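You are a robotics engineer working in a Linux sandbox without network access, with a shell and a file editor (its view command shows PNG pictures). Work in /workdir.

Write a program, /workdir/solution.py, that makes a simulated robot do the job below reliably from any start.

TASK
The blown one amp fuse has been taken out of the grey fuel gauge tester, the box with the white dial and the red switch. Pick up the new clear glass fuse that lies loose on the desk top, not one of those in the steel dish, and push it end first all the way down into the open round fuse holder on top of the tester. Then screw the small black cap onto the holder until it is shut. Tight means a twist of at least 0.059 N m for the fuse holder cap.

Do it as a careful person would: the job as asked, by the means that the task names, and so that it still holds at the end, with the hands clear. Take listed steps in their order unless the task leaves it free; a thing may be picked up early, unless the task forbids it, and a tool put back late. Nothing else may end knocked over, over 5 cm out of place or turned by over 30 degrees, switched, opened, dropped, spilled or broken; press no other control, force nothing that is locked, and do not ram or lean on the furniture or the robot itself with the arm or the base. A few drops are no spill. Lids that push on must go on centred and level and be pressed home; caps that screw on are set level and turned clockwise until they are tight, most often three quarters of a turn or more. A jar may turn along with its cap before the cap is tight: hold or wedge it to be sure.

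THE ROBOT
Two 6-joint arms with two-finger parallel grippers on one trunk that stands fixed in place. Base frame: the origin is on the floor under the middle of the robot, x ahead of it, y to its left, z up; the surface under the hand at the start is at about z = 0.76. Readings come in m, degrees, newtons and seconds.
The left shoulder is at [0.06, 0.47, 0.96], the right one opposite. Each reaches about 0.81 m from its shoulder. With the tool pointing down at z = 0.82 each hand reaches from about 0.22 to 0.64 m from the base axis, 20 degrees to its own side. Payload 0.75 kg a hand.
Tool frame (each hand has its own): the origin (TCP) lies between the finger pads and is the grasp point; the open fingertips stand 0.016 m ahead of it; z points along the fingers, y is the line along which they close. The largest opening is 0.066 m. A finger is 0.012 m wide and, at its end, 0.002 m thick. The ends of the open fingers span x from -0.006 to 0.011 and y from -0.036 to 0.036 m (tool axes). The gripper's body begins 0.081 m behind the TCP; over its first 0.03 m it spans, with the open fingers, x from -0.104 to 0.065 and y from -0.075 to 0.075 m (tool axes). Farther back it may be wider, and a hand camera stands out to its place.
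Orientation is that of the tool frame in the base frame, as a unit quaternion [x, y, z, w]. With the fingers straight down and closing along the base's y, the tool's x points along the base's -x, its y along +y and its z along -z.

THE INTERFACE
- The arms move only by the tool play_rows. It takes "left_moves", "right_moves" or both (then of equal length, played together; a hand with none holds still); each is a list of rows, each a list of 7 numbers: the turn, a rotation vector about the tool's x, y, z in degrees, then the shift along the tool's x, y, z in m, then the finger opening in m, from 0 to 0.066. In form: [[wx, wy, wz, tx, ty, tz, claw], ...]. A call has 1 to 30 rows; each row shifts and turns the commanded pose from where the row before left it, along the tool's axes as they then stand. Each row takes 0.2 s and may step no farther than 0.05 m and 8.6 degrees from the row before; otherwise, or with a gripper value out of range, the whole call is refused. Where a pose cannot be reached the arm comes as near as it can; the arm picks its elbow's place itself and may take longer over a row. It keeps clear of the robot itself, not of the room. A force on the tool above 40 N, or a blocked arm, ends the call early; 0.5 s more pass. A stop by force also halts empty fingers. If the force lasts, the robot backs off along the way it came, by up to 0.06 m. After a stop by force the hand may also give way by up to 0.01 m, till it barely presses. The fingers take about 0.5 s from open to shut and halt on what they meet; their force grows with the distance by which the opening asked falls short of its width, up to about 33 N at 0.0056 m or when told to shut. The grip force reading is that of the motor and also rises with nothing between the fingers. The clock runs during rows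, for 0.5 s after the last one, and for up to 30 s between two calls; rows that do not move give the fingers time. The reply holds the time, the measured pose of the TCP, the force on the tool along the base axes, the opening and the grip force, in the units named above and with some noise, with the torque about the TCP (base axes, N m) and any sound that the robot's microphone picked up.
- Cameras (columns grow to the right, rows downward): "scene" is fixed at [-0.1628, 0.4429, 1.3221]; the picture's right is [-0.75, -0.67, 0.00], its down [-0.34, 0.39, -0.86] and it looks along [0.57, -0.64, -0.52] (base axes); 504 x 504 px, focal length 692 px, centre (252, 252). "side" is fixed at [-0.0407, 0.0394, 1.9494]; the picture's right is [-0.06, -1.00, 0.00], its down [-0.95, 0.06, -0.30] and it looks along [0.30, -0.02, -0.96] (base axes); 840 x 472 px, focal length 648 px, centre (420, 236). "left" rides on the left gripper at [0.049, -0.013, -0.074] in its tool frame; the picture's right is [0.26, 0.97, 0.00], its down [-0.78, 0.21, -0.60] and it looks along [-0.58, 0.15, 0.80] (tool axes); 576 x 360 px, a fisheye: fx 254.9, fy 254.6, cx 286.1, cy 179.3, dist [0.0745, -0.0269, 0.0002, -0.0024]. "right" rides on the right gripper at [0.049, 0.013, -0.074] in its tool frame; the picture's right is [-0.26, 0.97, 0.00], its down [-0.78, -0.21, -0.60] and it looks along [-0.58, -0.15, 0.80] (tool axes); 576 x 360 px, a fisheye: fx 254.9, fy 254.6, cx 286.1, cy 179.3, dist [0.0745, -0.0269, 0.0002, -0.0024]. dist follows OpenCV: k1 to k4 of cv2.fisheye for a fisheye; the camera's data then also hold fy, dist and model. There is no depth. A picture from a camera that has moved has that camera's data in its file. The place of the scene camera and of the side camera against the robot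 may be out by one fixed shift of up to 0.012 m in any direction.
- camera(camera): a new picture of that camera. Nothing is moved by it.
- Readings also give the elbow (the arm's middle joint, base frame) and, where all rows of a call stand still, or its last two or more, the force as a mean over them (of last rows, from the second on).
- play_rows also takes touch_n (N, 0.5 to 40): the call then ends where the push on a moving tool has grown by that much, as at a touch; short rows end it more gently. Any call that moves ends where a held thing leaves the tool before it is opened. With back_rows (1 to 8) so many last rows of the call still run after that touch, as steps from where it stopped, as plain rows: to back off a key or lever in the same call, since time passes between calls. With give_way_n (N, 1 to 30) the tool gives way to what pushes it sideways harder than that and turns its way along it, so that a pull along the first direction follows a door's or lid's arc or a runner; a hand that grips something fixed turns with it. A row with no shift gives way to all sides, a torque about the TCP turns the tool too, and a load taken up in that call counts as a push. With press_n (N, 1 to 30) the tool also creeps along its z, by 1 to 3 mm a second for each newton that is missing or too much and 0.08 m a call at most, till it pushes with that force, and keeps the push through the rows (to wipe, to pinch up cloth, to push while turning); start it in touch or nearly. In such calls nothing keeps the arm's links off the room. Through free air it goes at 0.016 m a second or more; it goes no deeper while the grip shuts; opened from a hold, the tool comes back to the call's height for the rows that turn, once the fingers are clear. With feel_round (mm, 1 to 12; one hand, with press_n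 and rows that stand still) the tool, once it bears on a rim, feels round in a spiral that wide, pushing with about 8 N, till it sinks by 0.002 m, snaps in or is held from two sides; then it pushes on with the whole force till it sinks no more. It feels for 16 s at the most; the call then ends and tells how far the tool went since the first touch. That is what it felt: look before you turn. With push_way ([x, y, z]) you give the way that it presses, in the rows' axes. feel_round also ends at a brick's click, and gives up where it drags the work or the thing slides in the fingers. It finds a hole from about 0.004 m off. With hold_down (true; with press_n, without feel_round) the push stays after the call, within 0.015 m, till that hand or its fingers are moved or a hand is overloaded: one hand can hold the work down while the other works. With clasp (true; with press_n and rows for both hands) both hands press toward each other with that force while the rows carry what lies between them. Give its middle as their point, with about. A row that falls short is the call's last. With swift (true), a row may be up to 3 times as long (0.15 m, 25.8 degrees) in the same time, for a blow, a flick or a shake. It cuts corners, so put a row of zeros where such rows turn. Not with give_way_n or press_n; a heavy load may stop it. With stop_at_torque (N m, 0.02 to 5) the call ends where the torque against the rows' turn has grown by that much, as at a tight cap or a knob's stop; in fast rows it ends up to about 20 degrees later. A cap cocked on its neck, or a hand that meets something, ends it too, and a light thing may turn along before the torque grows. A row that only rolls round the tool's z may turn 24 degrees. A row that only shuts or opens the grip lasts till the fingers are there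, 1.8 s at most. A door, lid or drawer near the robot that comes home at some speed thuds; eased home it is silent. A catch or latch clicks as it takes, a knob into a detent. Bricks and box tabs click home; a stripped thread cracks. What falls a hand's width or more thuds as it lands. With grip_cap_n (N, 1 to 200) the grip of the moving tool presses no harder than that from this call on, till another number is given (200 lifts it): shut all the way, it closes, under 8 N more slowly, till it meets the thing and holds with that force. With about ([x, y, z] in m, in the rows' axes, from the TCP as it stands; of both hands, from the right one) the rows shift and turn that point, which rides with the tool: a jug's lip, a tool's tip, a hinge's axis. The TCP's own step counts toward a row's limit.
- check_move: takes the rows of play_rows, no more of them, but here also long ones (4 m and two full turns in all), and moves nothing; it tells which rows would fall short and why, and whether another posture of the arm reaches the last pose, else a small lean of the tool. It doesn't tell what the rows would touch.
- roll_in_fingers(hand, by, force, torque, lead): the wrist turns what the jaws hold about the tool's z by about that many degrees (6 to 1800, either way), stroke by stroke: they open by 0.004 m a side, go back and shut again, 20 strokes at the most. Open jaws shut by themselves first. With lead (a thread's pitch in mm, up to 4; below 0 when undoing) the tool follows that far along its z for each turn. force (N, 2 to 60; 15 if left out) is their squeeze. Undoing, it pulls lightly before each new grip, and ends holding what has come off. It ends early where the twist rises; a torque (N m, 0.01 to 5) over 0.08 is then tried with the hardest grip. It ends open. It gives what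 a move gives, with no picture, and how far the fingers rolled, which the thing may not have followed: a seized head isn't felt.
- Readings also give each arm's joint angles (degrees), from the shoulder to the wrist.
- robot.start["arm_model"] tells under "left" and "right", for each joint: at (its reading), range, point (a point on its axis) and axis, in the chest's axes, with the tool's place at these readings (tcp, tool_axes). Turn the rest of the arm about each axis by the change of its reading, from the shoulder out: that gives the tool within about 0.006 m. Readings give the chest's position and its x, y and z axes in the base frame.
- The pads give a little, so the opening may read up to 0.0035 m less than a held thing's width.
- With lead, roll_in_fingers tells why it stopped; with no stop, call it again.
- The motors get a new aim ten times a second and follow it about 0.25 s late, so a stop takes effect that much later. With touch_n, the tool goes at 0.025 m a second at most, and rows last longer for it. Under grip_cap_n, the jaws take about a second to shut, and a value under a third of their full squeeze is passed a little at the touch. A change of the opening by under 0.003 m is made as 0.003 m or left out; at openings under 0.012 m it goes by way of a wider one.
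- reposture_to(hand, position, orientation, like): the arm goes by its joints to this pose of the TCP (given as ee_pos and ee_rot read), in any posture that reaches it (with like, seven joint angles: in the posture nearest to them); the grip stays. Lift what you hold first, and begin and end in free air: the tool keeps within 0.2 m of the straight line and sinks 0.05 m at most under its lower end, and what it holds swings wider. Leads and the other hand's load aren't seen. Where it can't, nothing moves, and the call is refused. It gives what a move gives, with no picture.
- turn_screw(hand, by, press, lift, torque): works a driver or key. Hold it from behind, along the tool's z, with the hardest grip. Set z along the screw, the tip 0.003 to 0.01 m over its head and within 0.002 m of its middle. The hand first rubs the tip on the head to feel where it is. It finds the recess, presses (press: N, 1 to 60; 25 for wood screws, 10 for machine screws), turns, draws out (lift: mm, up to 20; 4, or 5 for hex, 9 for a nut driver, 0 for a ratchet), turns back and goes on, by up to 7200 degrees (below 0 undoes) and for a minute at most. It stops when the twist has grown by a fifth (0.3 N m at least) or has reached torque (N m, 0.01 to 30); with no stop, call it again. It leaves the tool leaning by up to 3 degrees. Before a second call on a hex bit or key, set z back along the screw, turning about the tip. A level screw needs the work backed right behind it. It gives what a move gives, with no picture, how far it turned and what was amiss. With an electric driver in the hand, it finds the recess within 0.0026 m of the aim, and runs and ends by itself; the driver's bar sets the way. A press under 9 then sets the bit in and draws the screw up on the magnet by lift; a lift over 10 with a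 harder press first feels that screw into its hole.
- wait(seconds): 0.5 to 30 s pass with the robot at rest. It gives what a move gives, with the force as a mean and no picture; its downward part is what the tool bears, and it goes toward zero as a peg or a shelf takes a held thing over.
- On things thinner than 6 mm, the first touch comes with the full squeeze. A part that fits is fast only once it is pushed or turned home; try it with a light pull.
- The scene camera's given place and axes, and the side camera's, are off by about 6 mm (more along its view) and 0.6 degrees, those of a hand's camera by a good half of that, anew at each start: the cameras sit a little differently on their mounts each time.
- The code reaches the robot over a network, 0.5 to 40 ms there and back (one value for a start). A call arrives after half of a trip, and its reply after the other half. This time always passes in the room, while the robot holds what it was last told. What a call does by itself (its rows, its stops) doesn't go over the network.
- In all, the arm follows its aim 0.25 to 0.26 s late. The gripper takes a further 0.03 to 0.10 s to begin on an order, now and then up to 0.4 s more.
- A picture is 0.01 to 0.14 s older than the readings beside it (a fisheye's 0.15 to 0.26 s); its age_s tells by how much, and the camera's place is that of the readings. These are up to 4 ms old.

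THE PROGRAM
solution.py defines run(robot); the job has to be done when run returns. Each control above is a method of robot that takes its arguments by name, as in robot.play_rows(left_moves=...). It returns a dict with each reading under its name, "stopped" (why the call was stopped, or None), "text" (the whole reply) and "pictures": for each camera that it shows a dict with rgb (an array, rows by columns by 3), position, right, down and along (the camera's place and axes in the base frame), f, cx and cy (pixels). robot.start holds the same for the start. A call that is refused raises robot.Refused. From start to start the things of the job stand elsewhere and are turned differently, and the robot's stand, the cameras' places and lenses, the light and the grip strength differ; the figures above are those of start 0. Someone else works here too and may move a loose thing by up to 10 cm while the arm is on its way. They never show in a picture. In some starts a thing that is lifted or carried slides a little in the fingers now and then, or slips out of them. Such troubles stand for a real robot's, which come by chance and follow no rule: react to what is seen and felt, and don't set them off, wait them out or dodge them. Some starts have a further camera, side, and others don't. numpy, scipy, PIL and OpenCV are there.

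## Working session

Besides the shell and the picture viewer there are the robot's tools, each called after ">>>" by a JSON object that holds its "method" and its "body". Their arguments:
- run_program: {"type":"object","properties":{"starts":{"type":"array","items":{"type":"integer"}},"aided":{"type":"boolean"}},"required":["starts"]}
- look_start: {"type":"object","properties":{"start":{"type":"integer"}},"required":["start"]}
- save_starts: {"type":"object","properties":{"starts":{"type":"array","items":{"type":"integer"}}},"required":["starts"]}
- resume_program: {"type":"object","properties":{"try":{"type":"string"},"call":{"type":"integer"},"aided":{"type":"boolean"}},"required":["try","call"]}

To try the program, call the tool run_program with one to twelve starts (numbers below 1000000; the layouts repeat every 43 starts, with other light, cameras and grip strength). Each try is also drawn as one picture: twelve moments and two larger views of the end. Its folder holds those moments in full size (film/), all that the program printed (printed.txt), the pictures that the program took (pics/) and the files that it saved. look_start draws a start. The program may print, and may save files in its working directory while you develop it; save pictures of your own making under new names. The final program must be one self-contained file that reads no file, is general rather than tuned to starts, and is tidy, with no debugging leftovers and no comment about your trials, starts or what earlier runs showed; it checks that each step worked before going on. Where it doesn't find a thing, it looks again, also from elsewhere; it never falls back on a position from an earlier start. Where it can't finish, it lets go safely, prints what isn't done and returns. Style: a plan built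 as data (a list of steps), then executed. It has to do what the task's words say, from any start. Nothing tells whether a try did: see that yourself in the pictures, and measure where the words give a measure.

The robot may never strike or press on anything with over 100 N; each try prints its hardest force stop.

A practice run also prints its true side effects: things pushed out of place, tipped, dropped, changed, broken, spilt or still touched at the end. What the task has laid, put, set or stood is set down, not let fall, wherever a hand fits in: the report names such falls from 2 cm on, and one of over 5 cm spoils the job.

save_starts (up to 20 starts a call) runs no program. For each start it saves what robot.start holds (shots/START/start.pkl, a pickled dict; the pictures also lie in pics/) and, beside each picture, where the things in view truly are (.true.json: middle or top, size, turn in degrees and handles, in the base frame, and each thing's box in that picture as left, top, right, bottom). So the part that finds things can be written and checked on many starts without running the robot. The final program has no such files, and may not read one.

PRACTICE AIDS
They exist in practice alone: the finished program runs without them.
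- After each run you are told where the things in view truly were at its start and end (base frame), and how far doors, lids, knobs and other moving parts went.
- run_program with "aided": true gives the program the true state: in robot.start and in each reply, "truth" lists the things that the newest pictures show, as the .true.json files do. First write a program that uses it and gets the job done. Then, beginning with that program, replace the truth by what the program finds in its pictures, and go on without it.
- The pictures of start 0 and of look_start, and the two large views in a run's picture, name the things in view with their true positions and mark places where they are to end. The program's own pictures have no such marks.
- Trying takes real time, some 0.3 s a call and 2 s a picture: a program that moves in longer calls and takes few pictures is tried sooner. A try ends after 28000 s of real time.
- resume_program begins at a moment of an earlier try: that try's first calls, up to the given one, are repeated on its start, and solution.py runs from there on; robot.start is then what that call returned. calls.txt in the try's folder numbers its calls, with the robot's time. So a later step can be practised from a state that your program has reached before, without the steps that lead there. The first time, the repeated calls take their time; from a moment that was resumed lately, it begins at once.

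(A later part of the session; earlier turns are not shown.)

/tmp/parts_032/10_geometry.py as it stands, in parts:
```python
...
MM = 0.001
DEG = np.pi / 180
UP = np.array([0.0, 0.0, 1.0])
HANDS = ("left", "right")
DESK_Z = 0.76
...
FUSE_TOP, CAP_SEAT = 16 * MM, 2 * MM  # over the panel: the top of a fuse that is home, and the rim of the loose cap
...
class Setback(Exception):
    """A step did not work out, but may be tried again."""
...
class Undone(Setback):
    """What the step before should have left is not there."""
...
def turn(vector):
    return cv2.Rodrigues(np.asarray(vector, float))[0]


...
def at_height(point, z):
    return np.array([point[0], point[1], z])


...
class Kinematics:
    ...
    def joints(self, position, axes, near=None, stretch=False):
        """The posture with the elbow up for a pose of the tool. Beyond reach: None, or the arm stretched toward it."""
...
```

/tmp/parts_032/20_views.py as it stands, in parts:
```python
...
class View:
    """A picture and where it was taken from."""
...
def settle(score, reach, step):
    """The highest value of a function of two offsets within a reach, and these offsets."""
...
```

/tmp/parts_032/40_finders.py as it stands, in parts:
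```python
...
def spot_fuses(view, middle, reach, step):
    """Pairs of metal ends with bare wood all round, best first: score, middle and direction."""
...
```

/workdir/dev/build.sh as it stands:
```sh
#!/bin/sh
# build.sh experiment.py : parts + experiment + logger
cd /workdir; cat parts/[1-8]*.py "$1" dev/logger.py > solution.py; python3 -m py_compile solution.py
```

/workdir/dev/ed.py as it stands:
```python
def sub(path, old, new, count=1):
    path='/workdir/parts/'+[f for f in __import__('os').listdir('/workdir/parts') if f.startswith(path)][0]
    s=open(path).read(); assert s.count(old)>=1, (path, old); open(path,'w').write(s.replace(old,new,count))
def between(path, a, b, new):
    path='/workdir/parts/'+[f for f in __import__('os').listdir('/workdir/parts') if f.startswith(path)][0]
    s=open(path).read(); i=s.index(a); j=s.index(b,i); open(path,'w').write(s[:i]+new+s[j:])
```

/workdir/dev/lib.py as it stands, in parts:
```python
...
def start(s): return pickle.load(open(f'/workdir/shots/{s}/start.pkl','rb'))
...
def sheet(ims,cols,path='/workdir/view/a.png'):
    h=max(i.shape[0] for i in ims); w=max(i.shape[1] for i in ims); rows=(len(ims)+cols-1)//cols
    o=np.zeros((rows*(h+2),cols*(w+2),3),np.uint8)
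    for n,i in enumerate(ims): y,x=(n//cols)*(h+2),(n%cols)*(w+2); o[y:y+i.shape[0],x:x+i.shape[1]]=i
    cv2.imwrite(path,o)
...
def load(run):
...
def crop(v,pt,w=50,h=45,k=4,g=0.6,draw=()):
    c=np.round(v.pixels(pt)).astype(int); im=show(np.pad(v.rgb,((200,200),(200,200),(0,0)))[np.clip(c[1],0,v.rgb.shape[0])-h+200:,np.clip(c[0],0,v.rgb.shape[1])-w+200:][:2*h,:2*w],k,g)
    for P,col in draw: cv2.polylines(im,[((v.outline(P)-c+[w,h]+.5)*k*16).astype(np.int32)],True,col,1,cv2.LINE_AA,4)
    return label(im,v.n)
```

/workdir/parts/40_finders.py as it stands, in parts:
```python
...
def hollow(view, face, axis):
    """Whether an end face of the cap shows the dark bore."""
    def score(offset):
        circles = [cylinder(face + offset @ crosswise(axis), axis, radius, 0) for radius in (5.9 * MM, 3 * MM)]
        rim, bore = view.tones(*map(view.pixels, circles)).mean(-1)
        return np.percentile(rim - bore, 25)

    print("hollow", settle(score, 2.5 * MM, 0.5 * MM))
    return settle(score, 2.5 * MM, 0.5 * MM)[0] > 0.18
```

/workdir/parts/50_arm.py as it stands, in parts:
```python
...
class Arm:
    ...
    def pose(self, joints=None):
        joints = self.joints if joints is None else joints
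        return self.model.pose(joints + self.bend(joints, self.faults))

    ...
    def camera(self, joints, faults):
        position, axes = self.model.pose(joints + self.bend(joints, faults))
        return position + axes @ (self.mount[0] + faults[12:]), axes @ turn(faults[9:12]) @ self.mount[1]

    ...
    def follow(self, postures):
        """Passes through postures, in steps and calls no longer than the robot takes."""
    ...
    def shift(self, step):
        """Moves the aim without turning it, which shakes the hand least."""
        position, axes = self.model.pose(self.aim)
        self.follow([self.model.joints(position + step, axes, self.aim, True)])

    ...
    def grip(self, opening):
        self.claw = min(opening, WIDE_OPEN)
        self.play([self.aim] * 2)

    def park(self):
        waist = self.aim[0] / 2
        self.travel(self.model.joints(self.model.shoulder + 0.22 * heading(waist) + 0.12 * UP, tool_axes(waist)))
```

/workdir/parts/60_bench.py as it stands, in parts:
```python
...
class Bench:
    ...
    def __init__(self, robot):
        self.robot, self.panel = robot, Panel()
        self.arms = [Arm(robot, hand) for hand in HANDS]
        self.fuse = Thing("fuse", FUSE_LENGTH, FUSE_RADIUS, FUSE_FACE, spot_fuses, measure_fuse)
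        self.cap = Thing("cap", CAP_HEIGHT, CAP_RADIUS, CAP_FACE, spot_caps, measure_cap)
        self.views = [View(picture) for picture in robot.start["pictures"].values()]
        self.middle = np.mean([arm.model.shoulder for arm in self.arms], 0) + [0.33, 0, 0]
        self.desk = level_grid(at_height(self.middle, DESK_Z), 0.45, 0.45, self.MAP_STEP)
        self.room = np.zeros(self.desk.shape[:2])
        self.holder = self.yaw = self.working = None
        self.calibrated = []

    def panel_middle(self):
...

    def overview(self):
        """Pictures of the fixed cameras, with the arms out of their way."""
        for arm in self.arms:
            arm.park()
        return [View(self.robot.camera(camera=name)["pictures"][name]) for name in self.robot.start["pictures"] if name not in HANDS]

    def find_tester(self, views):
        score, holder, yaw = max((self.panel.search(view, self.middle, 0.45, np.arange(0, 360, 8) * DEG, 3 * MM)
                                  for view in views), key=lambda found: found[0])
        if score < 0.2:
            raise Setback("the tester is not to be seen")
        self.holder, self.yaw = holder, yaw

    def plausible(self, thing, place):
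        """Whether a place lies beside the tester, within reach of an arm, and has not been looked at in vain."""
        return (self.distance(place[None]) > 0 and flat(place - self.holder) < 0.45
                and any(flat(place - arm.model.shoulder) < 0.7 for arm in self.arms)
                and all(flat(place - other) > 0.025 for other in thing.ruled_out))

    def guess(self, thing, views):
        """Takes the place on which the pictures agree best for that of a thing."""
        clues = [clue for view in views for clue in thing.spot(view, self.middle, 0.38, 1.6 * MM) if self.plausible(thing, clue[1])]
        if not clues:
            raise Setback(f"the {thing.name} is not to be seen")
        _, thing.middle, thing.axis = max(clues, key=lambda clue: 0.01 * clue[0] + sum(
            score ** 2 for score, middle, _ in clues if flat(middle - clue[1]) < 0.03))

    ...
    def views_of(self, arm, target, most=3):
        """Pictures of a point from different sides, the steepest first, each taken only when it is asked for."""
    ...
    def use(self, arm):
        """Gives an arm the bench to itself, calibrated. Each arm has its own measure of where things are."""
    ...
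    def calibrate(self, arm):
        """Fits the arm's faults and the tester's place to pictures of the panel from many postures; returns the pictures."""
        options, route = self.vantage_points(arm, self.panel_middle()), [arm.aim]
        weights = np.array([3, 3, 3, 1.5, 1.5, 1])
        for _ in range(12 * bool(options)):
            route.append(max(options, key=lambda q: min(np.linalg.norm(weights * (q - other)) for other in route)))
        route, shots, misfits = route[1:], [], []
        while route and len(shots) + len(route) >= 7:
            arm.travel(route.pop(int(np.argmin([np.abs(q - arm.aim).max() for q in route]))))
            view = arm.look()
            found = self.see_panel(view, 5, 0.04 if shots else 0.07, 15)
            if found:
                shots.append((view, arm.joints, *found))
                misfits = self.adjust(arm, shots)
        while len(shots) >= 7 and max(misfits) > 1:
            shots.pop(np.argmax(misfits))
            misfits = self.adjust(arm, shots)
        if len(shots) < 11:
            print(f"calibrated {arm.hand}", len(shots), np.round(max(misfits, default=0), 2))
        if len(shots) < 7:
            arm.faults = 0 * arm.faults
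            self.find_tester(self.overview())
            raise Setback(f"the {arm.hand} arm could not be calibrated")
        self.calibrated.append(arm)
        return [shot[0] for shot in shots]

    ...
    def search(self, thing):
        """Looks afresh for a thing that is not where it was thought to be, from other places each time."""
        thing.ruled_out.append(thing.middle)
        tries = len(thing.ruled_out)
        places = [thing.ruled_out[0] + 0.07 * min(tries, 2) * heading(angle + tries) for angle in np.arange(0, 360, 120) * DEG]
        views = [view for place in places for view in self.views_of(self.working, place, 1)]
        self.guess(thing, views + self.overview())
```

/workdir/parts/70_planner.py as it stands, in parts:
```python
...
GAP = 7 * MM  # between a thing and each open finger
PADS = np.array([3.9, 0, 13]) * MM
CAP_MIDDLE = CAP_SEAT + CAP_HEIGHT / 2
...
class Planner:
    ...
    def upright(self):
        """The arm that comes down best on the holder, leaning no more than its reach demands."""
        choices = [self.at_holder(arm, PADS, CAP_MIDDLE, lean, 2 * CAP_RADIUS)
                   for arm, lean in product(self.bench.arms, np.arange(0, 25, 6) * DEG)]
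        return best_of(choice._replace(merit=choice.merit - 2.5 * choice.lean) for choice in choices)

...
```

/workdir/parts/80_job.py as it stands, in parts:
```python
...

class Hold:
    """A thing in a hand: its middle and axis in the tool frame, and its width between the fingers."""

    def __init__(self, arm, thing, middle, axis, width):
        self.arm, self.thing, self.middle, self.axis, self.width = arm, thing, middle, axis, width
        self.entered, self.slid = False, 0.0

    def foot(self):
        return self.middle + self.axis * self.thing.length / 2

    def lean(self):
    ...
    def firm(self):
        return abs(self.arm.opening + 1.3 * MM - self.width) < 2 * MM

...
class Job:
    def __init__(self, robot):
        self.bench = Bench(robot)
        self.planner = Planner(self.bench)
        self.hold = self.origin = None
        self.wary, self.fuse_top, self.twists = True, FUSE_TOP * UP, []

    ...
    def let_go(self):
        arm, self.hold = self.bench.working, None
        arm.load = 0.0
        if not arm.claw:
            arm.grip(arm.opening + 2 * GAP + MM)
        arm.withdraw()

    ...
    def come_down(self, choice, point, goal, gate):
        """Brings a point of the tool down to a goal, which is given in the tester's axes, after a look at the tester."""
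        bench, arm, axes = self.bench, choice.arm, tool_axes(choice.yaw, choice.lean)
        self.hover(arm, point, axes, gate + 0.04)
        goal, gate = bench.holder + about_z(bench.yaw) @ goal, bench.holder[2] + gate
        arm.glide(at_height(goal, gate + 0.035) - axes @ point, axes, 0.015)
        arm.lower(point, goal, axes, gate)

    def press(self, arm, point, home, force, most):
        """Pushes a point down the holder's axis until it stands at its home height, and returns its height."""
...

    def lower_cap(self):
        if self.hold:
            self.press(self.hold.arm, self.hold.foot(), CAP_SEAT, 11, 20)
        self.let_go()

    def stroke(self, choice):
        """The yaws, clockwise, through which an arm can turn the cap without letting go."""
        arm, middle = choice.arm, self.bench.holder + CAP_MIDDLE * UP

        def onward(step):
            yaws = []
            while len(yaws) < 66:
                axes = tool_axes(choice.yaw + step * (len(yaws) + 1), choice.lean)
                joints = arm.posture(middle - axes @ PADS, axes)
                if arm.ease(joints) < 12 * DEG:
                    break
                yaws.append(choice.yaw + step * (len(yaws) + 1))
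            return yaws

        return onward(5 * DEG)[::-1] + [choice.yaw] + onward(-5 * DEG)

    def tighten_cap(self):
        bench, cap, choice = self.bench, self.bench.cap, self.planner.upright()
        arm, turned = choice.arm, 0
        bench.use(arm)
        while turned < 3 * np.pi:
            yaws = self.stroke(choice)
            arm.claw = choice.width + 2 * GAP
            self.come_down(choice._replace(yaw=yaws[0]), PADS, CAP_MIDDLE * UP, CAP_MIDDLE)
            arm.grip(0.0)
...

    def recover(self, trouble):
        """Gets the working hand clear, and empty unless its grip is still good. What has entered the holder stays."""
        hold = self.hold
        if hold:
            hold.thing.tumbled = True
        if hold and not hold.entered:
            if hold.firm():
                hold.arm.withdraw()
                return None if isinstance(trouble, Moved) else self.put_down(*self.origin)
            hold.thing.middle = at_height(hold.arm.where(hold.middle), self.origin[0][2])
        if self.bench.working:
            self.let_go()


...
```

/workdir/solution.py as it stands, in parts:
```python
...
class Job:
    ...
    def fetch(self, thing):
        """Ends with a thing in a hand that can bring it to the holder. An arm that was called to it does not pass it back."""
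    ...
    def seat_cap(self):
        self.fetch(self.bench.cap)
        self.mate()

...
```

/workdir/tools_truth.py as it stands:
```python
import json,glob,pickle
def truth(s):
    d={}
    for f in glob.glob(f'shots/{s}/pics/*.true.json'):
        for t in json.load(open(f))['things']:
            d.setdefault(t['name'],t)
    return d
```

View /workdir/view/a.png

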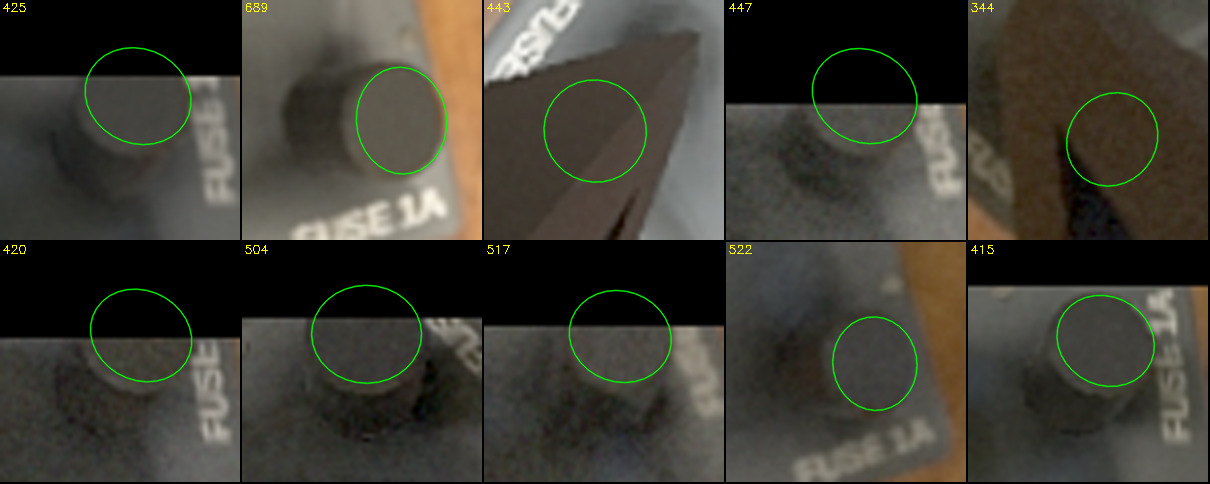

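```bash
cd /workdir && cp -r parts /tmp/parts_034 && python3 - <<'E'
exec(open('dev/ed.py').read())
import re
sub('40','''    print("hollow", settle(score, 2.5 * MM, 0.5 * MM))\n''','')
sub('60','''        if len(shots) < 11:
            print(f"calibrated {arm.hand}", len(shots), np.round(max(misfits, default=0), 2))
''','')
p='parts/80_job.py'; s=open(p).read()
s=re.sub(r'^ *print\("(held|in hand|route|not under|fuse top|not tracked|landed|press|twists)[^\n]*\n','',s,flags=re.M); open(p,'w').write(s)

# looking from elsewhere
sub('60','''        self.calibrated = []
''','''        self.calibrated, self.missing = [], False
''')
between('60','    def overview(self):','    def plausible','''    def overview(self):
        """Pictures of the fixed cameras with the arms out of their way. If something is missing, the hands look too."""
        views = []
        for arm in self.arms:
            arm.park()
        for arm in self.arms if self.missing else ():
            for x, y in product((-0.05, 0.08), (0.02, 0.2)):
                place = self.middle + [x, np.copysign(y, arm.model.shoulder[1]), 0]
                views += self.views_of(arm, at_height(place, DESK_Z), 1)
            arm.park()
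        self.missing = False
        fixed = [name for name in self.robot.start["pictures"] if name not in HANDS]
        return views + [View(self.robot.camera(camera=name)["pictures"][name]) for name in fixed]

    def find_tester(self, views):
        score, holder, yaw = max((self.panel.search(view, self.middle, 0.45, np.arange(0, 360, 8) * DEG, 3 * MM)
                                  for view in views), key=lambda found: found[0])
        if score < 0.2:
            self.missing = True
            raise Setback("the tester is not to be seen")
        self.holder, self.yaw = holder, yaw

''')
sub('60','''        if not clues:
            raise''','''        if not clues:
            self.missing = True
            raise''')
sub('60','''            arm.faults = 0 * arm.faults
            self.find_tester(self.overview())
''','''            arm.faults, self.missing = 0 * arm.faults, True
            self.find_tester(self.overview())
''')
sub('60','''        self.guess(thing, views + self.overview())
''','''        self.missing |= tries % 3 == 0
        self.guess(thing, views + self.overview())
''')

# checks of the last steps
between('80','    def lower_cap(self):','    def stroke(','''    def lower_cap(self):
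        hold = self.hold
        if hold and self.press(hold.arm, hold.foot(), CAP_SEAT, 11, 20) > CAP_SEAT + 6 * MM:
            hold.entered = False
            raise Undone("the cap does not come down on the holder")
        self.let_go()

''')
between('80','    def tighten_cap(self):','    def recover(','''    def twist(self, arm, steps):
        """Turns the gripped cap clockwise until the twist stands clear of the joints' friction; returns by how much."""
        signs = 0
        for _ in range(steps):
            position, axes = arm.model.pose(arm.aim)
            spin = turn(-TWIST_STEP * UP @ arm.pose()[1] @ axes.T)
            arm.follow([arm.model.joints(position + axes @ PADS - spin @ axes @ PADS, spin @ axes, arm.aim, True)])
            self.twists.append(np.array(arm.reply[arm.hand + "_wrist_torque"]) @ -arm.model.pose(arm.joints)[1][:, 2])
            rise = np.array(self.twists[-4:]) - np.median(self.twists)
            if len(self.twists) > 10:
                signs += (rise.mean() > 0.11) + 3 * (rise[-2:].mean() > 0.155)
            if signs >= 3:
                return rise[-2:].mean()
        return 0.0

    def tighten_cap(self):
        """Turns the cap stroke by stroke. A stop within the first third of a turn counts only if it comes again."""
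        bench, choice = self.bench, self.planner.upright()
        arm, rise = choice.arm, 0.0
        bench.use(arm)
        for _ in range(6):
            yaws = self.stroke(choice)
            arm.claw = choice.width + 2 * GAP
            self.come_down(choice._replace(yaw=yaws[0]), PADS, CAP_MIDDLE * UP, CAP_MIDDLE)
            arm.grip(0.0)
            self.hold = Hold(arm, bench.cap, PADS, None, choice.width, entered=True)
            if not self.hold.firm():
                raise Undone("there is no cap on the holder")
            arm.shift(-5 * MM * UP)
            before, rise = rise, self.twist(arm, len(yaws) - 1)
            turned = len(self.twists) * TWIST_STEP
            self.let_go()
            if rise > TIGHT and (before > TIGHT or turned > 120 * DEG):
                print(f"the cap is tight: after {turned / DEG:.0f} degrees the twist has risen by {rise:.2f} N m")
                return
        raise Setback("the cap does not get tight")

    def retire(self):
        self.bench.working.park()

''')
sub('80','''    def __init__(self, arm, thing, middle, axis, width):''','''    def __init__(self, arm, thing, middle, axis, width, entered=False):''')
sub('80','self.entered, self.slid = False, 0.0','self.entered, self.slid = entered, 0.0')
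sub('80','return onward(5 * DEG)[::-1] + [choice.yaw] + onward(-5 * DEG)','return onward(TWIST_STEP)[::-1] + [choice.yaw] + onward(-TWIST_STEP)')
sub('80','''the job

class Hold''','''the job

TIGHT = 0.059  # N m
TWIST_STEP = 5 * DEG


class Hold''')
E
cat >> dev/logger.py <<'E'
def _wrap(cls,name,after):
    old=getattr(cls,name)
    def new(s,*a,**k):
        r=old(s,*a,**k); after(s,r,*a,**k); return r
    new.__name__=name; setattr(cls,name,new)
_line=[]
def _say(t): print(t,end='; ',flush=True)
_wrap(Job,'pick',lambda s,r,t,g:_say(f"pick {t.name} {g.arm.hand[0]} m{g.merit:.2f} y{g.yaw/DEG:.0f} l{g.lean/DEG:.0f}"+('' if s.hold else ' UNSEEN')))
_wrap(Job,'put_down',lambda s,r,m,a:_say(f"put {m[0]:.2f},{m[1]:.2f}"))
_wrap(Job,'press',lambda s,r,a,p,h,f,m:_say(f"press {r/MM:.1f}"))
_wrap(Job,'sight_fuse',lambda s,r,*a:r or _say('FUSE UNSEEN'))
_wrap(Hold,'remeasure',lambda s,r,v:_say('try'+(f' slid {s.slid/MM:.1f}' if s.slid else '')))
_wrap(Bench,'search',lambda s,r,t:_say('SEARCH '+t.name))
_wrap(Bench,'calibrate',lambda s,r,a:len(r)<10 and _say(f'cal {len(r)}'))
E
grep -n "print(" parts/*; dev/build.sh /dev/null; awk 'length>120{c++} length>130{d++} END{print c,d}' parts/*.py
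```

```text
parts/80_job.py:315:                print(f"the cap is tight: after {turned / DEG:.0f} degrees the twist has risen by {rise:.2f} N m")
parts/80_job.py:357:            print(f"trouble, trying to {name}: {trouble}")
parts/80_job.py:362:                print(f"trouble, getting clear: {trouble}")
parts/80_job.py:364:        print(f"not done: {name}")
25 3
```

```bash
cd /workdir && python3 - <<'E'
exec(open('dev/ed.py').read())
sub('80','''        for _ in range(6):
            yaws = self.stroke''','''        while len(self.twists) * TWIST_STEP < 3 * np.pi:
            yaws = self.stroke''')
sub('80','self.twist(arm, len(yaws) - 1)','self.twist(arm, len(yaws))')
sub('80','''        self.fetch(self.bench.cap)
''','''        self.twists.clear()
        self.fetch(self.bench.cap)
''')
E
dev/build.sh /dev/null; python3 -m pyflakes solution.py 2>/dev/null | head; awk 'length>120{print FILENAME":"FNR": "length}' parts/*.py | tr '\n' ' '
```

```text
parts/10_geometry.py:109: 126 parts/10_geometry.py:169: 121 parts/30_panel.py:26: 123 parts/30_panel.py:38: 125 parts/30_panel.py:90: 131 parts/40_finders.py:63: 126 parts/40_finders.py:68: 127 parts/40_finders.py:123: 123 parts/50_arm.py:98: 129 parts/50_arm.py:106: 129 parts/60_bench.py:90: 132 parts/60_bench.py:126: 124 parts/60_bench.py:134: 122 parts/60_bench.py:158: 130 parts/60_bench.py:162: 125 parts/60_bench.py:193: 136 parts/60_bench.py:224: 127 parts/70_planner.py:44: 128 parts/70_planner.py:98: 123 parts/80_job.py:25: 126 parts/80_job.py:70: 126 parts/80_job.py:152: 124 parts/80_job.py:160: 130 parts/80_job.py:163: 122 parts/80_job.py:217: 121 
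```

>>> {"method": "run_program", "body": {"starts": [87,102,107,109,114,115,91,99,103,112], "aided": true}}

```text
start 87: the program ran to its end; ended at 441 s after 417 calls; force stops 0; side effects: none; picture: runs/035_start87/film.png
truly, at the start (base frame, m): one amp fuse middle [0.37, -0.06, 0.763], turned -90.0 degrees; tester fuse holder top [0.412, 0.127, 0.794], turned 53.0 degrees; fuel gauge tester middle [0.358, 0.103, 0.795], turned 53.0 degrees; fuel gauge needle middle [0.337, 0.059, 0.812], turned to -0.0 degrees (shut 0.0, open 100.0); fuse holder cap middle [0.44, -0.08, 0.77], turned -90.0 degrees; tester switch middle [0.387, 0.095, 0.814], turned to -10.0 degrees (shut -10.0, open 10.0); tester battery middle [0.297, 0.094, 0.796], turned 53.0 degrees; test probe middle [0.514, 0.262, 0.768], turned 108.0 degrees; test probe middle [0.539, 0.253, 0.768], turned 104.0 degrees; black lead plug middle [0.61, 0.302, 0.797], turned -70.0 degrees; red lead plug middle [0.628, 0.27, 0.797], turned -70.0 degrees; smoked five amp fuse middle [0.61, -0.088, 0.767], turned -90.0 degrees; five amp fuse middle [0.61, -0.064, 0.767], turned -85.0 degrees; fuse dish middle [0.61, -0.065, 0.77], turned -90.0 degrees; fifteen amp fuse middle [0.614, -0.076, 0.767], turned -95.0 degrees; smoked one amp fuse middle [0.635, -0.07, 0.767], turned 0.0 degrees
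truly, at the end (base frame, m): one amp fuse middle [0.413, 0.127, 0.81], turned 158.0 degrees; tester fuse holder top [0.413, 0.127, 0.794], turned 50.0 degrees; fuel gauge tester middle [0.358, 0.106, 0.795], turned 50.0 degrees; fuse holder cap middle [0.413, 0.127, 0.821], turned 148.0 degrees; tester battery middle [0.296, 0.098, 0.796], turned 50.0 degrees; tester switch middle [0.387, 0.096, 0.814], turned to -10.0 degrees (shut -10.0, open 10.0); test probe middle [0.514, 0.262, 0.768], turned 108.0 degrees; fuel gauge needle middle [0.336, 0.061, 0.812], turned to 0.0 degrees (shut 0.0, open 100.0); test probe middle [0.539, 0.253, 0.768], turned 104.0 degrees; black lead plug middle [0.61, 0.302, 0.797], turned -70.0 degrees
truly, parts that move: fuel gauge needle turns from 0 (shut) to 100 (open) degrees: -0 at the start, -0 to -0 on the way, 0 at the end; tester switch turns from -10 (shut) to 10 (open) degrees: -10 at the start, -10 to -10 on the way, -10 at the end; multimeter dial turns from 0 (shut) to 135 (open) degrees: 0 at the start, 0 to 0 on the way, 0 at the end; monitor power key slides from 0 (shut) to 1 (open) mm: -0 at the start, -0 to -0 on the way, -0 at the end
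pick fuse r m0.72 y-2 l45; try slid -0.0; press -6.0; press 16.2; pick cap r m0.94 y30 l15; put 0.31,-0.02; pick cap l m0.94 y300 l15; try slid -0.0; press 0.9; the cap is tight: after 175 degrees the twist has risen by 0.18 N m

start 102: the program ran to its end; ended at 312 s after 314 calls; force stops 0; side effects: none; picture: runs/035_start102/film.png
truly, at the start (base frame, m): one amp fuse middle [0.37, -0.11, 0.763], turned -90.0 degrees; tester fuse holder top [0.454, -0.024, 0.794], turned -81.0 degrees; fuel gauge tester middle [0.473, 0.032, 0.795], turned -81.0 degrees; fuel gauge needle middle [0.455, 0.077, 0.812], turned to -0.0 degrees (shut 0.0, open 100.0); tester switch middle [0.447, 0.016, 0.814], turned to -10.0 degrees (shut -10.0, open 10.0); tester battery middle [0.508, 0.083, 0.796], turned -81.0 degrees; fuse holder cap middle [0.44, -0.13, 0.77], turned -90.0 degrees; test probe middle [0.514, 0.212, 0.768], turned 108.0 degrees; test probe middle [0.539, 0.203, 0.768], turned 104.0 degrees; red lead plug middle [0.628, 0.22, 0.797], turned -70.0 degrees; black lead plug middle [0.61, 0.252, 0.797], turned -70.0 degrees; smoked five amp fuse middle [0.61, -0.138, 0.767], turned -90.0 degrees; five amp fuse middle [0.61, -0.114, 0.767], turned -85.0 degrees; fifteen amp fuse middle [0.614, -0.126, 0.767], turned -95.0 degrees; fuse dish middle [0.61, -0.115, 0.77], turned -90.0 degrees; smoked one amp fuse middle [0.635, -0.12, 0.767], turned 0.0 degrees
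truly, at the end (base frame, m): one amp fuse middle [0.453, -0.024, 0.81], turned -160.0 degrees; tester fuse holder top [0.453, -0.024, 0.794], turned -81.0 degrees; fuel gauge tester middle [0.473, 0.032, 0.795], turned -81.0 degrees; test probe middle [0.514, 0.212, 0.768], turned 108.0 degrees; fuel gauge needle middle [0.455, 0.077, 0.812], turned to 0.0 degrees (shut 0.0, open 100.0)
truly, parts that move: fuel gauge needle turns from 0 (shut) to 100 (open) degrees: -0 at the start, -0 to -0 on the way, 0 at the end; tester switch turns from -10 (shut) to 10 (open) degrees: -10 at the start, -10 to -10 on the way, -10 at the end; monitor power key slides from 0 (shut) to 1 (open) mm: -0 at the start, -0 to -0 on the way, -0 at the end; soldering iron power key slides from 0 (shut) to 1 (open) mm: -0 at the start, -0 to -0 on the way, -0 at the end
pick fuse r m0.92 y-0 l45; try slid -0.0; press 15.6; pick cap r m0.88 y0 l15; try slid 0.0; press 0.8; the cap is tight: after 195 degrees the twist has risen by 0.20 N m

start 107: the program ran to its end; ended at 1274 s after 960 calls; force stops 0; side effects: none; picture: runs/035_start107/film.png
truly, at the start (base frame, m): one amp fuse middle [0.42, -0.01, 0.763], turned -90.0 degrees; tester fuse holder top [0.437, 0.122, 0.794], turned 16.0 degrees; fuel gauge tester middle [0.379, 0.135, 0.795], turned 16.0 degrees; tester battery middle [0.324, 0.163, 0.796], turned 16.0 degrees; fuel gauge needle middle [0.336, 0.111, 0.812], turned to -0.0 degrees (shut 0.0, open 100.0); tester switch middle [0.398, 0.111, 0.814], turned to -10.0 degrees (shut -10.0, open 10.0); fuse holder cap middle [0.49, -0.03, 0.77], turned -90.0 degrees; test probe middle [0.564, 0.312, 0.768], turned 108.0 degrees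; test probe middle [0.59, 0.303, 0.768], turned 104.0 degrees; red lead plug middle [0.678, 0.32, 0.797], turned -70.0 degrees
truly, at the end (base frame, m): one amp fuse middle [0.438, 0.121, 0.81], turned 143.0 degrees; tester fuse holder top [0.438, 0.121, 0.794], turned 16.0 degrees; fuel gauge tester middle [0.38, 0.134, 0.795], turned 16.0 degrees; tester battery middle [0.325, 0.163, 0.796], turned 16.0 degrees; fuel gauge needle middle [0.337, 0.11, 0.812], turned to 0.0 degrees (shut 0.0, open 100.0); tester switch middle [0.399, 0.11, 0.814], turned to -10.0 degrees (shut -10.0, open 10.0); fuse holder cap middle [0.438, 0.121, 0.821], turned 146.0 degrees; test probe middle [0.564, 0.312, 0.768], turned 108.0 degrees
truly, parts that move: fuel gauge needle turns from 0 (shut) to 100 (open) degrees: -0 at the start, -0 to -0 on the way, 0 at the end; tester switch turns from -10 (shut) to 10 (open) degrees: -10 at the start, -10 to -10 on the way, -10 at the end; monitor power key slides from 0 (shut) to 1 (open) mm: -0 at the start, -0 to -0 on the way, -0 at the end; multimeter dial turns from 0 (shut) to 135 (open) degrees: 0 at the start, 0 to 0 on the way, 0 at the end; monitor screen turns from -4 (shut) to 14 (open) degrees: 0 at the start, 0 to 0 on the way, 0 at the end; soldering iron power key slides from 0 (shut) to 1 (open) mm: -0 at the start, -0 to -0 on the way, -0 at the end; caliper power key slides from 0 (shut) to 1 (open) mm: -0 at the start, -0 to -0 on the way, -0 at the end; caliper zero key slides from 0 (shut) to 1 (open) mm: -0 at the start, -0 to -0 on the way, -0 at the end
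pick fuse r m0.70 y91 l15; put 0.37,-0.01; SEARCH fuse; SEARCH fuse; SEARCH fuse; SEARCH fuse; SEARCH fuse; SEARCH fuse; SEARCH fuse; SEARCH fuse; SEARCH fuse; SEARCH fuse; SEARCH fuse; trouble, trying to put the fuse into the holder: the fuse cannot be reached
SEARCH fuse; pick fuse l m0.93 y344 l45; try slid -0.0; press 15.5; pick cap r m0.62 y30 l30; put 0.39,0.01; pick cap l m0.94 y300 l15; try; try slid 0.0; try; press 1.3; the cap is tight: after 180 degrees the twist has risen by 0.16 N m

start 109: the program ran to its end; ended at 839 s after 680 calls; force stops 0; side effects: none; picture: runs/035_start109/film.png
truly, at the start (base frame, m): one amp fuse middle [0.42, -0.11, 0.763], turned -90.0 degrees; tester fuse holder top [0.391, 0.162, 0.794], turned 132.0 degrees; fuel gauge tester middle [0.404, 0.104, 0.795], turned 132.0 degrees; tester switch middle [0.418, 0.131, 0.814], turned to -10.0 degrees (shut -10.0, open 10.0); tester battery middle [0.402, 0.042, 0.796], turned 132.0 degrees; fuel gauge needle middle [0.444, 0.076, 0.812], turned to -0.0 degrees (shut 0.0, open 100.0); fuse holder cap middle [0.49, -0.13, 0.77], turned -90.0 degrees; test probe middle [0.564, 0.212, 0.768], turned 108.0 degrees; test probe middle [0.589, 0.203, 0.768], turned 104.0 degrees; five amp fuse middle [0.66, -0.114, 0.767], turned -85.0 degrees; smoked five amp fuse middle [0.66, -0.138, 0.767], turned -90.0 degrees; fuse dish middle [0.66, -0.115, 0.77], turned -90.0 degrees; fifteen amp fuse middle [0.664, -0.126, 0.767], turned -95.0 degrees; smoked one amp fuse middle [0.685, -0.12, 0.767], turned 0.0 degrees; black lead plug middle [0.66, 0.252, 0.797], turned -70.0 degrees; red lead plug middle [0.678, 0.22, 0.797], turned -70.0 degrees
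truly, at the end (base frame, m): one amp fuse middle [0.392, 0.162, 0.81], turned 110.0 degrees; tester fuse holder top [0.392, 0.161, 0.794], turned 131.0 degrees; fuel gauge tester middle [0.405, 0.104, 0.795], turned 131.0 degrees; fuse holder cap middle [0.392, 0.161, 0.821], turned 108.0 degrees; tester switch middle [0.418, 0.131, 0.814], turned to -10.0 degrees (shut -10.0, open 10.0); fuel gauge needle middle [0.445, 0.075, 0.812], turned to 0.0 degrees (shut 0.0, open 100.0)
truly, parts that move: tester switch turns from -10 (shut) to 10 (open) degrees: -10 at the start, -10 to -10 on the way, -10 at the end; fuel gauge needle turns from 0 (shut) to 100 (open) degrees: -0 at the start, -0 to -0 on the way, 0 at the end; soldering iron power key slides from 0 (shut) to 1 (open) mm: -0 at the start, -0 to -0 on the way, -0 at the end; monitor power key slides from 0 (shut) to 1 (open) mm: -0 at the start, -0 to -0 on the way, -0 at the end; multimeter dial turns from 0 (shut) to 135 (open) degrees: 0 at the start, 0 to 0 on the way, 0 at the end; monitor screen turns from -4 (shut) to 14 (open) degrees: 0 at the start, 0 to 0 on the way, 0 at the end; caliper slider slides from 0 (shut) to 150 (open) mm: 0 at the start, 0 to 0 on the way, 0 at the end
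pick fuse r m1.05 y0 l0; put 0.36,-0.02; SEARCH fuse; SEARCH fuse; SEARCH fuse; SEARCH fuse; trouble, trying to put the fuse into the holder: the fuse is not to be seen
SEARCH fuse; pick fuse l m0.84 y343 l45; try; press 16.7; pick cap r m0.93 y60 l15; put 0.36,-0.00; pick cap l m0.82 y270 l15; try slid 0.0; press 1.8; the cap is tight: after 170 degrees the twist has risen by 0.16 N m

start 114: the program ran to its end; ended at 551 s after 525 calls; force stops 0; side effects: none; picture: runs/035_start114/film.png
truly, at the start (base frame, m): one amp fuse middle [0.37, -0.16, 0.763], turned -90.0 degrees; tester fuse holder top [0.447, 0.154, 0.794], turned 97.0 degrees; fuel gauge tester middle [0.425, 0.099, 0.795], turned 97.0 degrees; fuse holder cap middle [0.44, -0.18, 0.77], turned -90.0 degrees; tester switch middle [0.452, 0.113, 0.814], turned to -10.0 degrees (shut -10.0, open 10.0); tester battery middle [0.388, 0.049, 0.796], turned 97.0 degrees; fuel gauge needle middle [0.441, 0.052, 0.812], turned to -0.0 degrees (shut 0.0, open 100.0); test probe middle [0.514, 0.162, 0.768], turned 108.0 degrees; five amp fuse middle [0.61, -0.164, 0.767], turned -85.0 degrees; smoked five amp fuse middle [0.61, -0.188, 0.767], turned -90.0 degrees; fuse dish middle [0.61, -0.165, 0.77], turned -90.0 degrees; fifteen amp fuse middle [0.614, -0.176, 0.767], turned -95.0 degrees; test probe middle [0.539, 0.153, 0.768], turned 104.0 degrees; smoked one amp fuse middle [0.635, -0.17, 0.767], turned 0.0 degrees; black lead plug middle [0.61, 0.202, 0.797], turned -70.0 degrees; red lead plug middle [0.628, 0.17, 0.797], turned -70.0 degrees
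truly, at the end (base frame, m): one amp fuse middle [0.449, 0.153, 0.81], turned 129.0 degrees; tester fuse holder top [0.448, 0.153, 0.794], turned 97.0 degrees; fuel gauge tester middle [0.426, 0.098, 0.795], turned 97.0 degrees; fuse holder cap middle [0.448, 0.153, 0.821], turned 86.0 degrees; tester switch middle [0.453, 0.113, 0.814], turned to -10.0 degrees (shut -10.0, open 10.0)
truly, parts that move: tester switch turns from -10 (shut) to 10 (open) degrees: -10 at the start, -10 to -10 on the way, -10 at the end; fuel gauge needle turns from 0 (shut) to 100 (open) degrees: -0 at the start, -0 to -0 on the way, -0 at the end; multimeter dial turns from 0 (shut) to 135 (open) degrees: 0 at the start, 0 to 0 on the way, 0 at the end; soldering iron power key slides from 0 (shut) to 1 (open) mm: -0 at the start, -0 to -0 on the way, -0 at the end; monitor power key slides from 0 (shut) to 1 (open) mm: -0 at the start, -0 to -0 on the way, -0 at the end; monitor screen turns from -4 (shut) to 14 (open) degrees: 0 at the start, 0 to 0 on the way, 0 at the end
pick fuse r m1.05 y90 l0; put 0.28,-0.07; pick fuse l m0.92 y254 l45; try slid -2.8; try slid -2.8; try slid -2.8; press -7.1; press 16.1; pick cap r m1.05 y120 l0; put 0.35,-0.03; pick cap l m0.87 y300 l15; try; press -0.5; the cap is tight: after 200 degrees the twist has risen by 0.24 N m

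start 115: the program ran to its end; ended at 356 s after 339 calls; force stops 0; side effects: none; picture: runs/035_start115/film.png
truly, at the start (base frame, m): one amp fuse middle [0.37, -0.11, 0.763], turned -90.0 degrees; tester fuse holder top [0.448, 0.059, 0.794], turned 100.0 degrees; fuel gauge tester middle [0.43, 0.003, 0.795], turned 100.0 degrees; tester switch middle [0.456, 0.019, 0.814], turned to -10.0 degrees (shut -10.0, open 10.0); tester battery middle [0.396, -0.049, 0.796], turned 100.0 degrees; fuel gauge needle middle [0.449, -0.042, 0.812], turned to -0.0 degrees (shut 0.0, open 100.0); fuse holder cap middle [0.44, -0.13, 0.77], turned -90.0 degrees; test probe middle [0.514, 0.212, 0.768], turned 108.0 degrees; test probe middle [0.539, 0.203, 0.768], turned 104.0 degrees; black lead plug middle [0.61, 0.252, 0.797], turned -70.0 degrees; red lead plug middle [0.628, 0.22, 0.797], turned -70.0 degrees; smoked five amp fuse middle [0.61, -0.138, 0.767], turned -90.0 degrees; five amp fuse middle [0.61, -0.114, 0.767], turned -85.0 degrees; fuse dish middle [0.61, -0.115, 0.77], turned -90.0 degrees; fifteen amp fuse middle [0.614, -0.126, 0.767], turned -95.0 degrees; smoked one amp fuse middle [0.635, -0.12, 0.767], turned 0.0 degrees
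truly, at the end (base frame, m): one amp fuse middle [0.45, 0.062, 0.81], turned -156.0 degrees; tester fuse holder top [0.45, 0.062, 0.794], turned 100.0 degrees; fuel gauge tester middle [0.431, 0.006, 0.795], turned 100.0 degrees; test probe middle [0.514, 0.212, 0.768], turned 108.0 degrees
truly, parts that move: tester switch turns from -10 (shut) to 10 (open) degrees: -10 at the start, -10 to -10 on the way, -10 at the end; fuel gauge needle turns from 0 (shut) to 100 (open) degrees: -0 at the start, -0 to -0 on the way, 0 at the end; monitor power key slides from 0 (shut) to 1 (open) mm: -0 at the start, -0 to -0 on the way, -0 at the end; soldering iron power key slides from 0 (shut) to 1 (open) mm: -0 at the start, -0 to -0 on the way, -0 at the end; multimeter dial turns from 0 (shut) to 135 (open) degrees: 0 at the start, 0 to 0 on the way, 0 at the end
pick fuse r m0.76 y-2 l45; try; press -6.2; press 15.8; pick cap r m0.78 y120 l30; try slid 0.0; press 0.1; the cap is tight: after 190 degrees the twist has risen by 0.17 N m

start 91: the program ran to its end; ended at 354 s after 342 calls; force stops 0; side effects: none; picture: runs/035_start91/film.png
truly, at the start (base frame, m): one amp fuse middle [0.42, -0.11, 0.763], turned -90.0 degrees; tester fuse holder top [0.437, 0.057, 0.794], turned -90.0 degrees; fuel gauge tester middle [0.465, 0.109, 0.795], turned -90.0 degrees; fuse holder cap middle [0.49, -0.13, 0.77], turned -90.0 degrees; tester switch middle [0.437, 0.098, 0.814], turned to -10.0 degrees (shut -10.0, open 10.0); fuel gauge needle middle [0.454, 0.157, 0.812], turned to -0.0 degrees (shut 0.0, open 100.0); tester battery middle [0.508, 0.154, 0.796], turned -90.0 degrees; smoked five amp fuse middle [0.66, -0.138, 0.767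], turned -90.0 degrees; fuse dish middle [0.66, -0.115, 0.77], turned -90.0 degrees; fifteen amp fuse middle [0.664, -0.126, 0.767], turned -95.0 degrees; test probe middle [0.564, 0.212, 0.768], turned 108.0 degrees; smoked one amp fuse middle [0.685, -0.12, 0.767], turned 0.0 degrees; test probe middle [0.589, 0.203, 0.768], turned 104.0 degrees; soldering iron middle [0.771, -0.28, 0.8], turned 0.0 degrees; black lead plug middle [0.66, 0.252, 0.797], turned -70.0 degrees; red lead plug middle [0.678, 0.22, 0.797], turned -70.0 degrees
truly, at the end (base frame, m): one amp fuse middle [0.437, 0.056, 0.81], turned 144.0 degrees; tester fuse holder top [0.437, 0.056, 0.794], turned -91.0 degrees; fuel gauge tester middle [0.466, 0.108, 0.795], turned -91.0 degrees; fuel gauge needle middle [0.456, 0.156, 0.812], turned to 0.0 degrees (shut 0.0, open 100.0); tester switch middle [0.438, 0.097, 0.814], turned to -10.0 degrees (shut -10.0, open 10.0); tester battery middle [0.509, 0.152, 0.796], turned -91.0 degrees; fuse holder cap middle [0.437, 0.056, 0.821], turned 144.0 degrees
truly, parts that move: tester switch turns from -10 (shut) to 10 (open) degrees: -10 at the start, -10 to -10 on the way, -10 at the end; fuel gauge needle turns from 0 (shut) to 100 (open) degrees: -0 at the start, -0 to -0 on the way, 0 at the end; multimeter dial turns from 0 (shut) to 135 (open) degrees: 0 at the start, 0 to 0 on the way, 0 at the end; monitor power key slides from 0 (shut) to 1 (open) mm: -0 at the start, -0 to -0 on the way, -0 at the end
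pick fuse r m0.82 y-1 l45; try slid 0.0; press 16.6; pick cap r m0.78 y0 l30; try slid -0.0; press -2.3; the cap is tight: after 175 degrees the twist has risen by 0.17 N m

start 99: the program ran to its end; ended at 442 s after 427 calls; force stops 0; side effects: none; picture: runs/035_start99/film.png
truly, at the start (base frame, m): one amp fuse middle [0.37, -0.16, 0.763], turned -90.0 degrees; tester fuse holder top [0.384, 0.042, 0.794], turned -12.0 degrees; fuel gauge tester middle [0.339, 0.081, 0.795], turned -12.0 degrees; tester switch middle [0.344, 0.051, 0.814], turned to -10.0 degrees (shut -10.0, open 10.0); fuel gauge needle middle [0.29, 0.081, 0.812], turned to -0.0 degrees (shut 0.0, open 100.0); tester battery middle [0.304, 0.132, 0.796], turned -12.0 degrees; fuse holder cap middle [0.44, -0.18, 0.77], turned -90.0 degrees; test probe middle [0.514, 0.162, 0.768], turned 108.0 degrees; smoked five amp fuse middle [0.61, -0.188, 0.767], turned -90.0 degrees; five amp fuse middle [0.61, -0.164, 0.767], turned -85.0 degrees; fuse dish middle [0.61, -0.165, 0.77], turned -90.0 degrees; test probe middle [0.539, 0.153, 0.768], turned 104.0 degrees; smoked one amp fuse middle [0.635, -0.17, 0.767], turned 0.0 degrees; black lead plug middle [0.61, 0.202, 0.797], turned -70.0 degrees; red lead plug middle [0.628, 0.17, 0.797], turned -70.0 degrees; monitor power key middle [0.74, -0.137, 0.842], slid to -0.0 (shut 0.0, open 0.001)
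truly, at the end (base frame, m): one amp fuse middle [0.385, 0.04, 0.81], turned -164.0 degrees; tester fuse holder top [0.385, 0.04, 0.794], turned -14.0 degrees; fuel gauge tester middle [0.341, 0.08, 0.795], turned -14.0 degrees; tester battery middle [0.308, 0.132, 0.796], turned -14.0 degrees; tester switch middle [0.345, 0.05, 0.814], turned to -10.0 degrees (shut -10.0, open 10.0); fuse holder cap middle [0.385, 0.04, 0.821], turned 166.0 degrees
truly, parts that move: tester switch turns from -10 (shut) to 10 (open) degrees: -10 at the start, -10 to -10 on the way, -10 at the end; fuel gauge needle turns from 0 (shut) to 100 (open) degrees: -0 at the start, -0 to -0 on the way, 0 at the end; monitor power key slides from 0 (shut) to 1 (open) mm: -0 at the start, -0 to -0 on the way, -0 at the end; multimeter dial turns from 0 (shut) to 135 (open) degrees: 0 at the start, 0 to 0 on the way, 0 at the end; soldering iron power key slides from 0 (shut) to 1 (open) mm: -0 at the start, -0 to -0 on the way, -0 at the end
pick fuse r m0.73 y-1 l45; try slid -0.0; try slid -0.0; try slid -0.0; try slid -0.0; press 16.7; pick cap r m0.88 y0 l15; try slid 0.0; press -3.0; the cap is tight: after 200 degrees the twist has risen by 0.19 N m

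start 103: the program ran to its end; ended at 361 s after 335 calls; force stops 0; side effects: none; picture: runs/035_start103/film.png
truly, at the start (base frame, m): one amp fuse middle [0.42, -0.11, 0.763], turned -90.0 degrees; tester fuse holder top [0.302, 0.058, 0.794], turned -175.0 degrees; fuel gauge tester middle [0.356, 0.034, 0.795], turned -175.0 degrees; tester switch middle [0.342, 0.061, 0.814], turned to -10.0 degrees (shut -10.0, open 10.0); tester battery middle [0.404, -0.005, 0.796], turned -175.0 degrees; test probe middle [0.564, 0.212, 0.768], turned 108.0 degrees; fuse holder cap middle [0.49, -0.13, 0.77], turned -90.0 degrees; test probe middle [0.589, 0.203, 0.768], turned 104.0 degrees; black lead plug middle [0.66, 0.252, 0.797], turned -70.0 degrees; red lead plug middle [0.678, 0.22, 0.797], turned -70.0 degrees; keyboard tray middle [0.489, 0.07, 0.648], slid to 0.0 (shut 0.0, open 0.28)
truly, at the end (base frame, m): tester fuse holder top [0.301, 0.059, 0.794], turned -176.0 degrees; fuel gauge tester middle [0.355, 0.034, 0.795], turned -176.0 degrees; fuse holder cap middle [0.301, 0.059, 0.821], turned 106.0 degrees; tester switch middle [0.341, 0.062, 0.814], turned to -10.0 degrees (shut -10.0, open 10.0); fuel gauge needle middle [0.402, 0.049, 0.812], turned to 0.0 degrees (shut 0.0, open 100.0)
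truly, parts that move: tester switch turns from -10 (shut) to 10 (open) degrees: -10 at the start, -10 to -10 on the way, -10 at the end; keyboard tray slides from 0 (shut) to 280 (open) mm: 0 at the start, 0 to 0 on the way, 0 at the end; fuel gauge needle turns from 0 (shut) to 100 (open) degrees: -0 at the start, -0 to -0 on the way, 0 at the end; multimeter dial turns from 0 (shut) to 135 (open) degrees: 0 at the start, 0 to 0 on the way, 0 at the end; soldering iron power key slides from 0 (shut) to 1 (open) mm: -0 at the start, -0 to -0 on the way, -0 at the end; monitor power key slides from 0 (shut) to 1 (open) mm: -0 at the start, -0 to -0 on the way, -0 at the end
pick fuse r m0.91 y-0 l45; try slid -0.0; press 15.2; pick cap r m0.94 y60 l15; try slid 0.0; press 2.3; the cap is tight: after 205 degrees the twist has risen by 0.25 N m

start 112: the program ran to its end; ended at 326 s after 346 calls; force stops 0; side effects: none; picture: runs/035_start112/film.png
truly, at the start (base frame, m): one amp fuse middle [0.339, 0.255, 0.763], turned -45.0 degrees; tester fuse holder top [0.33, 0.314, 0.794], turned 45.0 degrees; fuel gauge tester middle [0.273, 0.298, 0.795], turned 45.0 degrees; tester switch middle [0.301, 0.286, 0.814], turned to -10.0 degrees (shut -10.0, open 10.0); fuel gauge needle middle [0.247, 0.256, 0.812], turned to -0.0 degrees (shut 0.0, open 100.0); tester battery middle [0.211, 0.297, 0.796], turned 45.0 degrees; fuse holder cap middle [0.403, 0.29, 0.77], turned -45.0 degrees; five amp fuse middle [0.512, 0.422, 0.767], turned -40.0 degrees; fuse dish middle [0.513, 0.421, 0.77], turned -45.0 degrees; fifteen amp fuse middle [0.523, 0.416, 0.767], turned -50.0 degrees; smoked five amp fuse middle [0.529, 0.405, 0.767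], turned -45.0 degrees; smoked one amp fuse middle [0.534, 0.435, 0.767], turned 45.0 degrees; monitor power key middle [0.585, 0.532, 0.842], slid to -0.0 (shut 0.0, open 0.001); test probe middle [0.238, 0.596, 0.768], turned 149.0 degrees; test probe middle [0.213, 0.584, 0.768], turned 153.0 degrees; red lead plug middle [0.289, 0.671, 0.797], turned -25.0 degrees
truly, at the end (base frame, m): one amp fuse middle [0.331, 0.316, 0.81], turned -96.0 degrees; tester fuse holder top [0.331, 0.316, 0.794], turned 45.0 degrees; fuel gauge tester middle [0.274, 0.299, 0.795], turned 45.0 degrees; fuse holder cap middle [0.331, 0.316, 0.821], turned 126.0 degrees; tester switch middle [0.302, 0.287, 0.814], turned to -10.0 degrees (shut -10.0, open 10.0); fuel gauge needle middle [0.248, 0.257, 0.812], turned to 0.0 degrees (shut 0.0, open 100.0); tester battery middle [0.212, 0.297, 0.796], turned 45.0 degrees; test probe middle [0.213, 0.584, 0.768], turned 153.0 degrees; test probe middle [0.238, 0.596, 0.768], turned 149.0 degrees; red lead plug middle [0.289, 0.671, 0.797], turned -25.0 degrees; black lead plug middle [0.253, 0.68, 0.797], turned -25.0 degrees; five amp fuse middle [0.512, 0.422, 0.767], turned -40.0 degrees; fuse dish middle [0.513, 0.421, 0.77], turned -45.0 degrees; fifteen amp fuse middle [0.523, 0.416, 0.767], turned -50.0 degrees; smoked five amp fuse middle [0.529, 0.405, 0.767], turned -45.0 degrees; smoked one amp fuse middle [0.534, 0.435, 0.767], turned 45.0 degrees
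truly, parts that move: tester switch turns from -10 (shut) to 10 (open) degrees: -10 at the start, -10 to -10 on the way, -10 at the end; fuel gauge needle turns from 0 (shut) to 100 (open) degrees: -0 at the start, -0 to -0 on the way, 0 at the end; monitor power key slides from 0 (shut) to 1 (open) mm: -0 at the start, -0 to -0 on the way, -0 at the end; monitor screen turns from -4 (shut) to 14 (open) degrees: 0 at the start, 0 to 0 on the way, 0 at the end; multimeter dial turns from 0 (shut) to 135 (open) degrees: 0 at the start, 0 to 0 on the way, 0 at the end; keyboard tray slides from 0 (shut) to 280 (open) mm: 0 at the start, 0 to 0 on the way, 0 at the end; soldering iron power key slides from 0 (shut) to 1 (open) mm: -0 at the start, -0 to -0 on the way, -0 at the end
pick fuse l m0.92 y313 l0; put 0.35,0.24; pick fuse l m0.99 y76 l45; try slid -0.0; press 16.4; pick cap l m0.90 y90 l15; try; press 2.4; the cap is tight: after 170 degrees the twist has risen by 0.17 N m
```

```bash
cd /workdir && python3 - <<'E'
exec(open('dev/lib.py').read())
ims=[]
for run in ['035_start107','035_start109']:
    D,V,A=load(run); n0=[e['n'] for e in D['log'] if 'put_down' in e.get('who',[])][0]
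    k=0
    for v in V:
        if v.n>n0 and 'confirm' in v.who and k<5:
            k+=1; t=v.truth.get('one amp fuse'); P=np.array([0.37,-0.01,0.7632])
            f=spot_fuses(v,P,0.045,0.8*MM)
            print(run,v.n,v.cam,(v.position*1000).round(),t and t['centre'],[(round(float(s),2),(m*1000).round()[:2]) for s,m,a in f[:2]])
            ims.append(crop(v,f[0][1] if f else P,55,50,2,0.8))
sheet(ims,5)
E
```

```text
035_start107 145 left [406.  23. 953.] [0.379, -0.007, 0.763] []
035_start107 149 left [349.  14. 971.] [0.379, -0.007, 0.763] [(0.43, array([380.,  -4.]))]
035_start107 153 left [465.  76. 977.] [0.379, -0.007, 0.763] []
035_start107 156 left [415. 109. 959.] [0.379, -0.007, 0.763] []
035_start107 172 left [532. 275. 971.] [0.379, -0.007, 0.763] [(0.36, array([380.,  -4.]))]
035_start109 150 left [385.  -4. 975.] [0.367, -0.025, 0.763] []
035_start109 153 left [445.  50. 969.] [0.367, -0.025, 0.763] []
035_start109 156 left [396.  81. 954.] [0.367, -0.025, 0.763] []
035_start109 159 left [231. -59. 938.] [0.367, -0.025, 0.763] [(0.47, array([362., -30.]))]
035_start109 175 left [524. 198. 968.] [0.367, -0.025, 0.763] []
```

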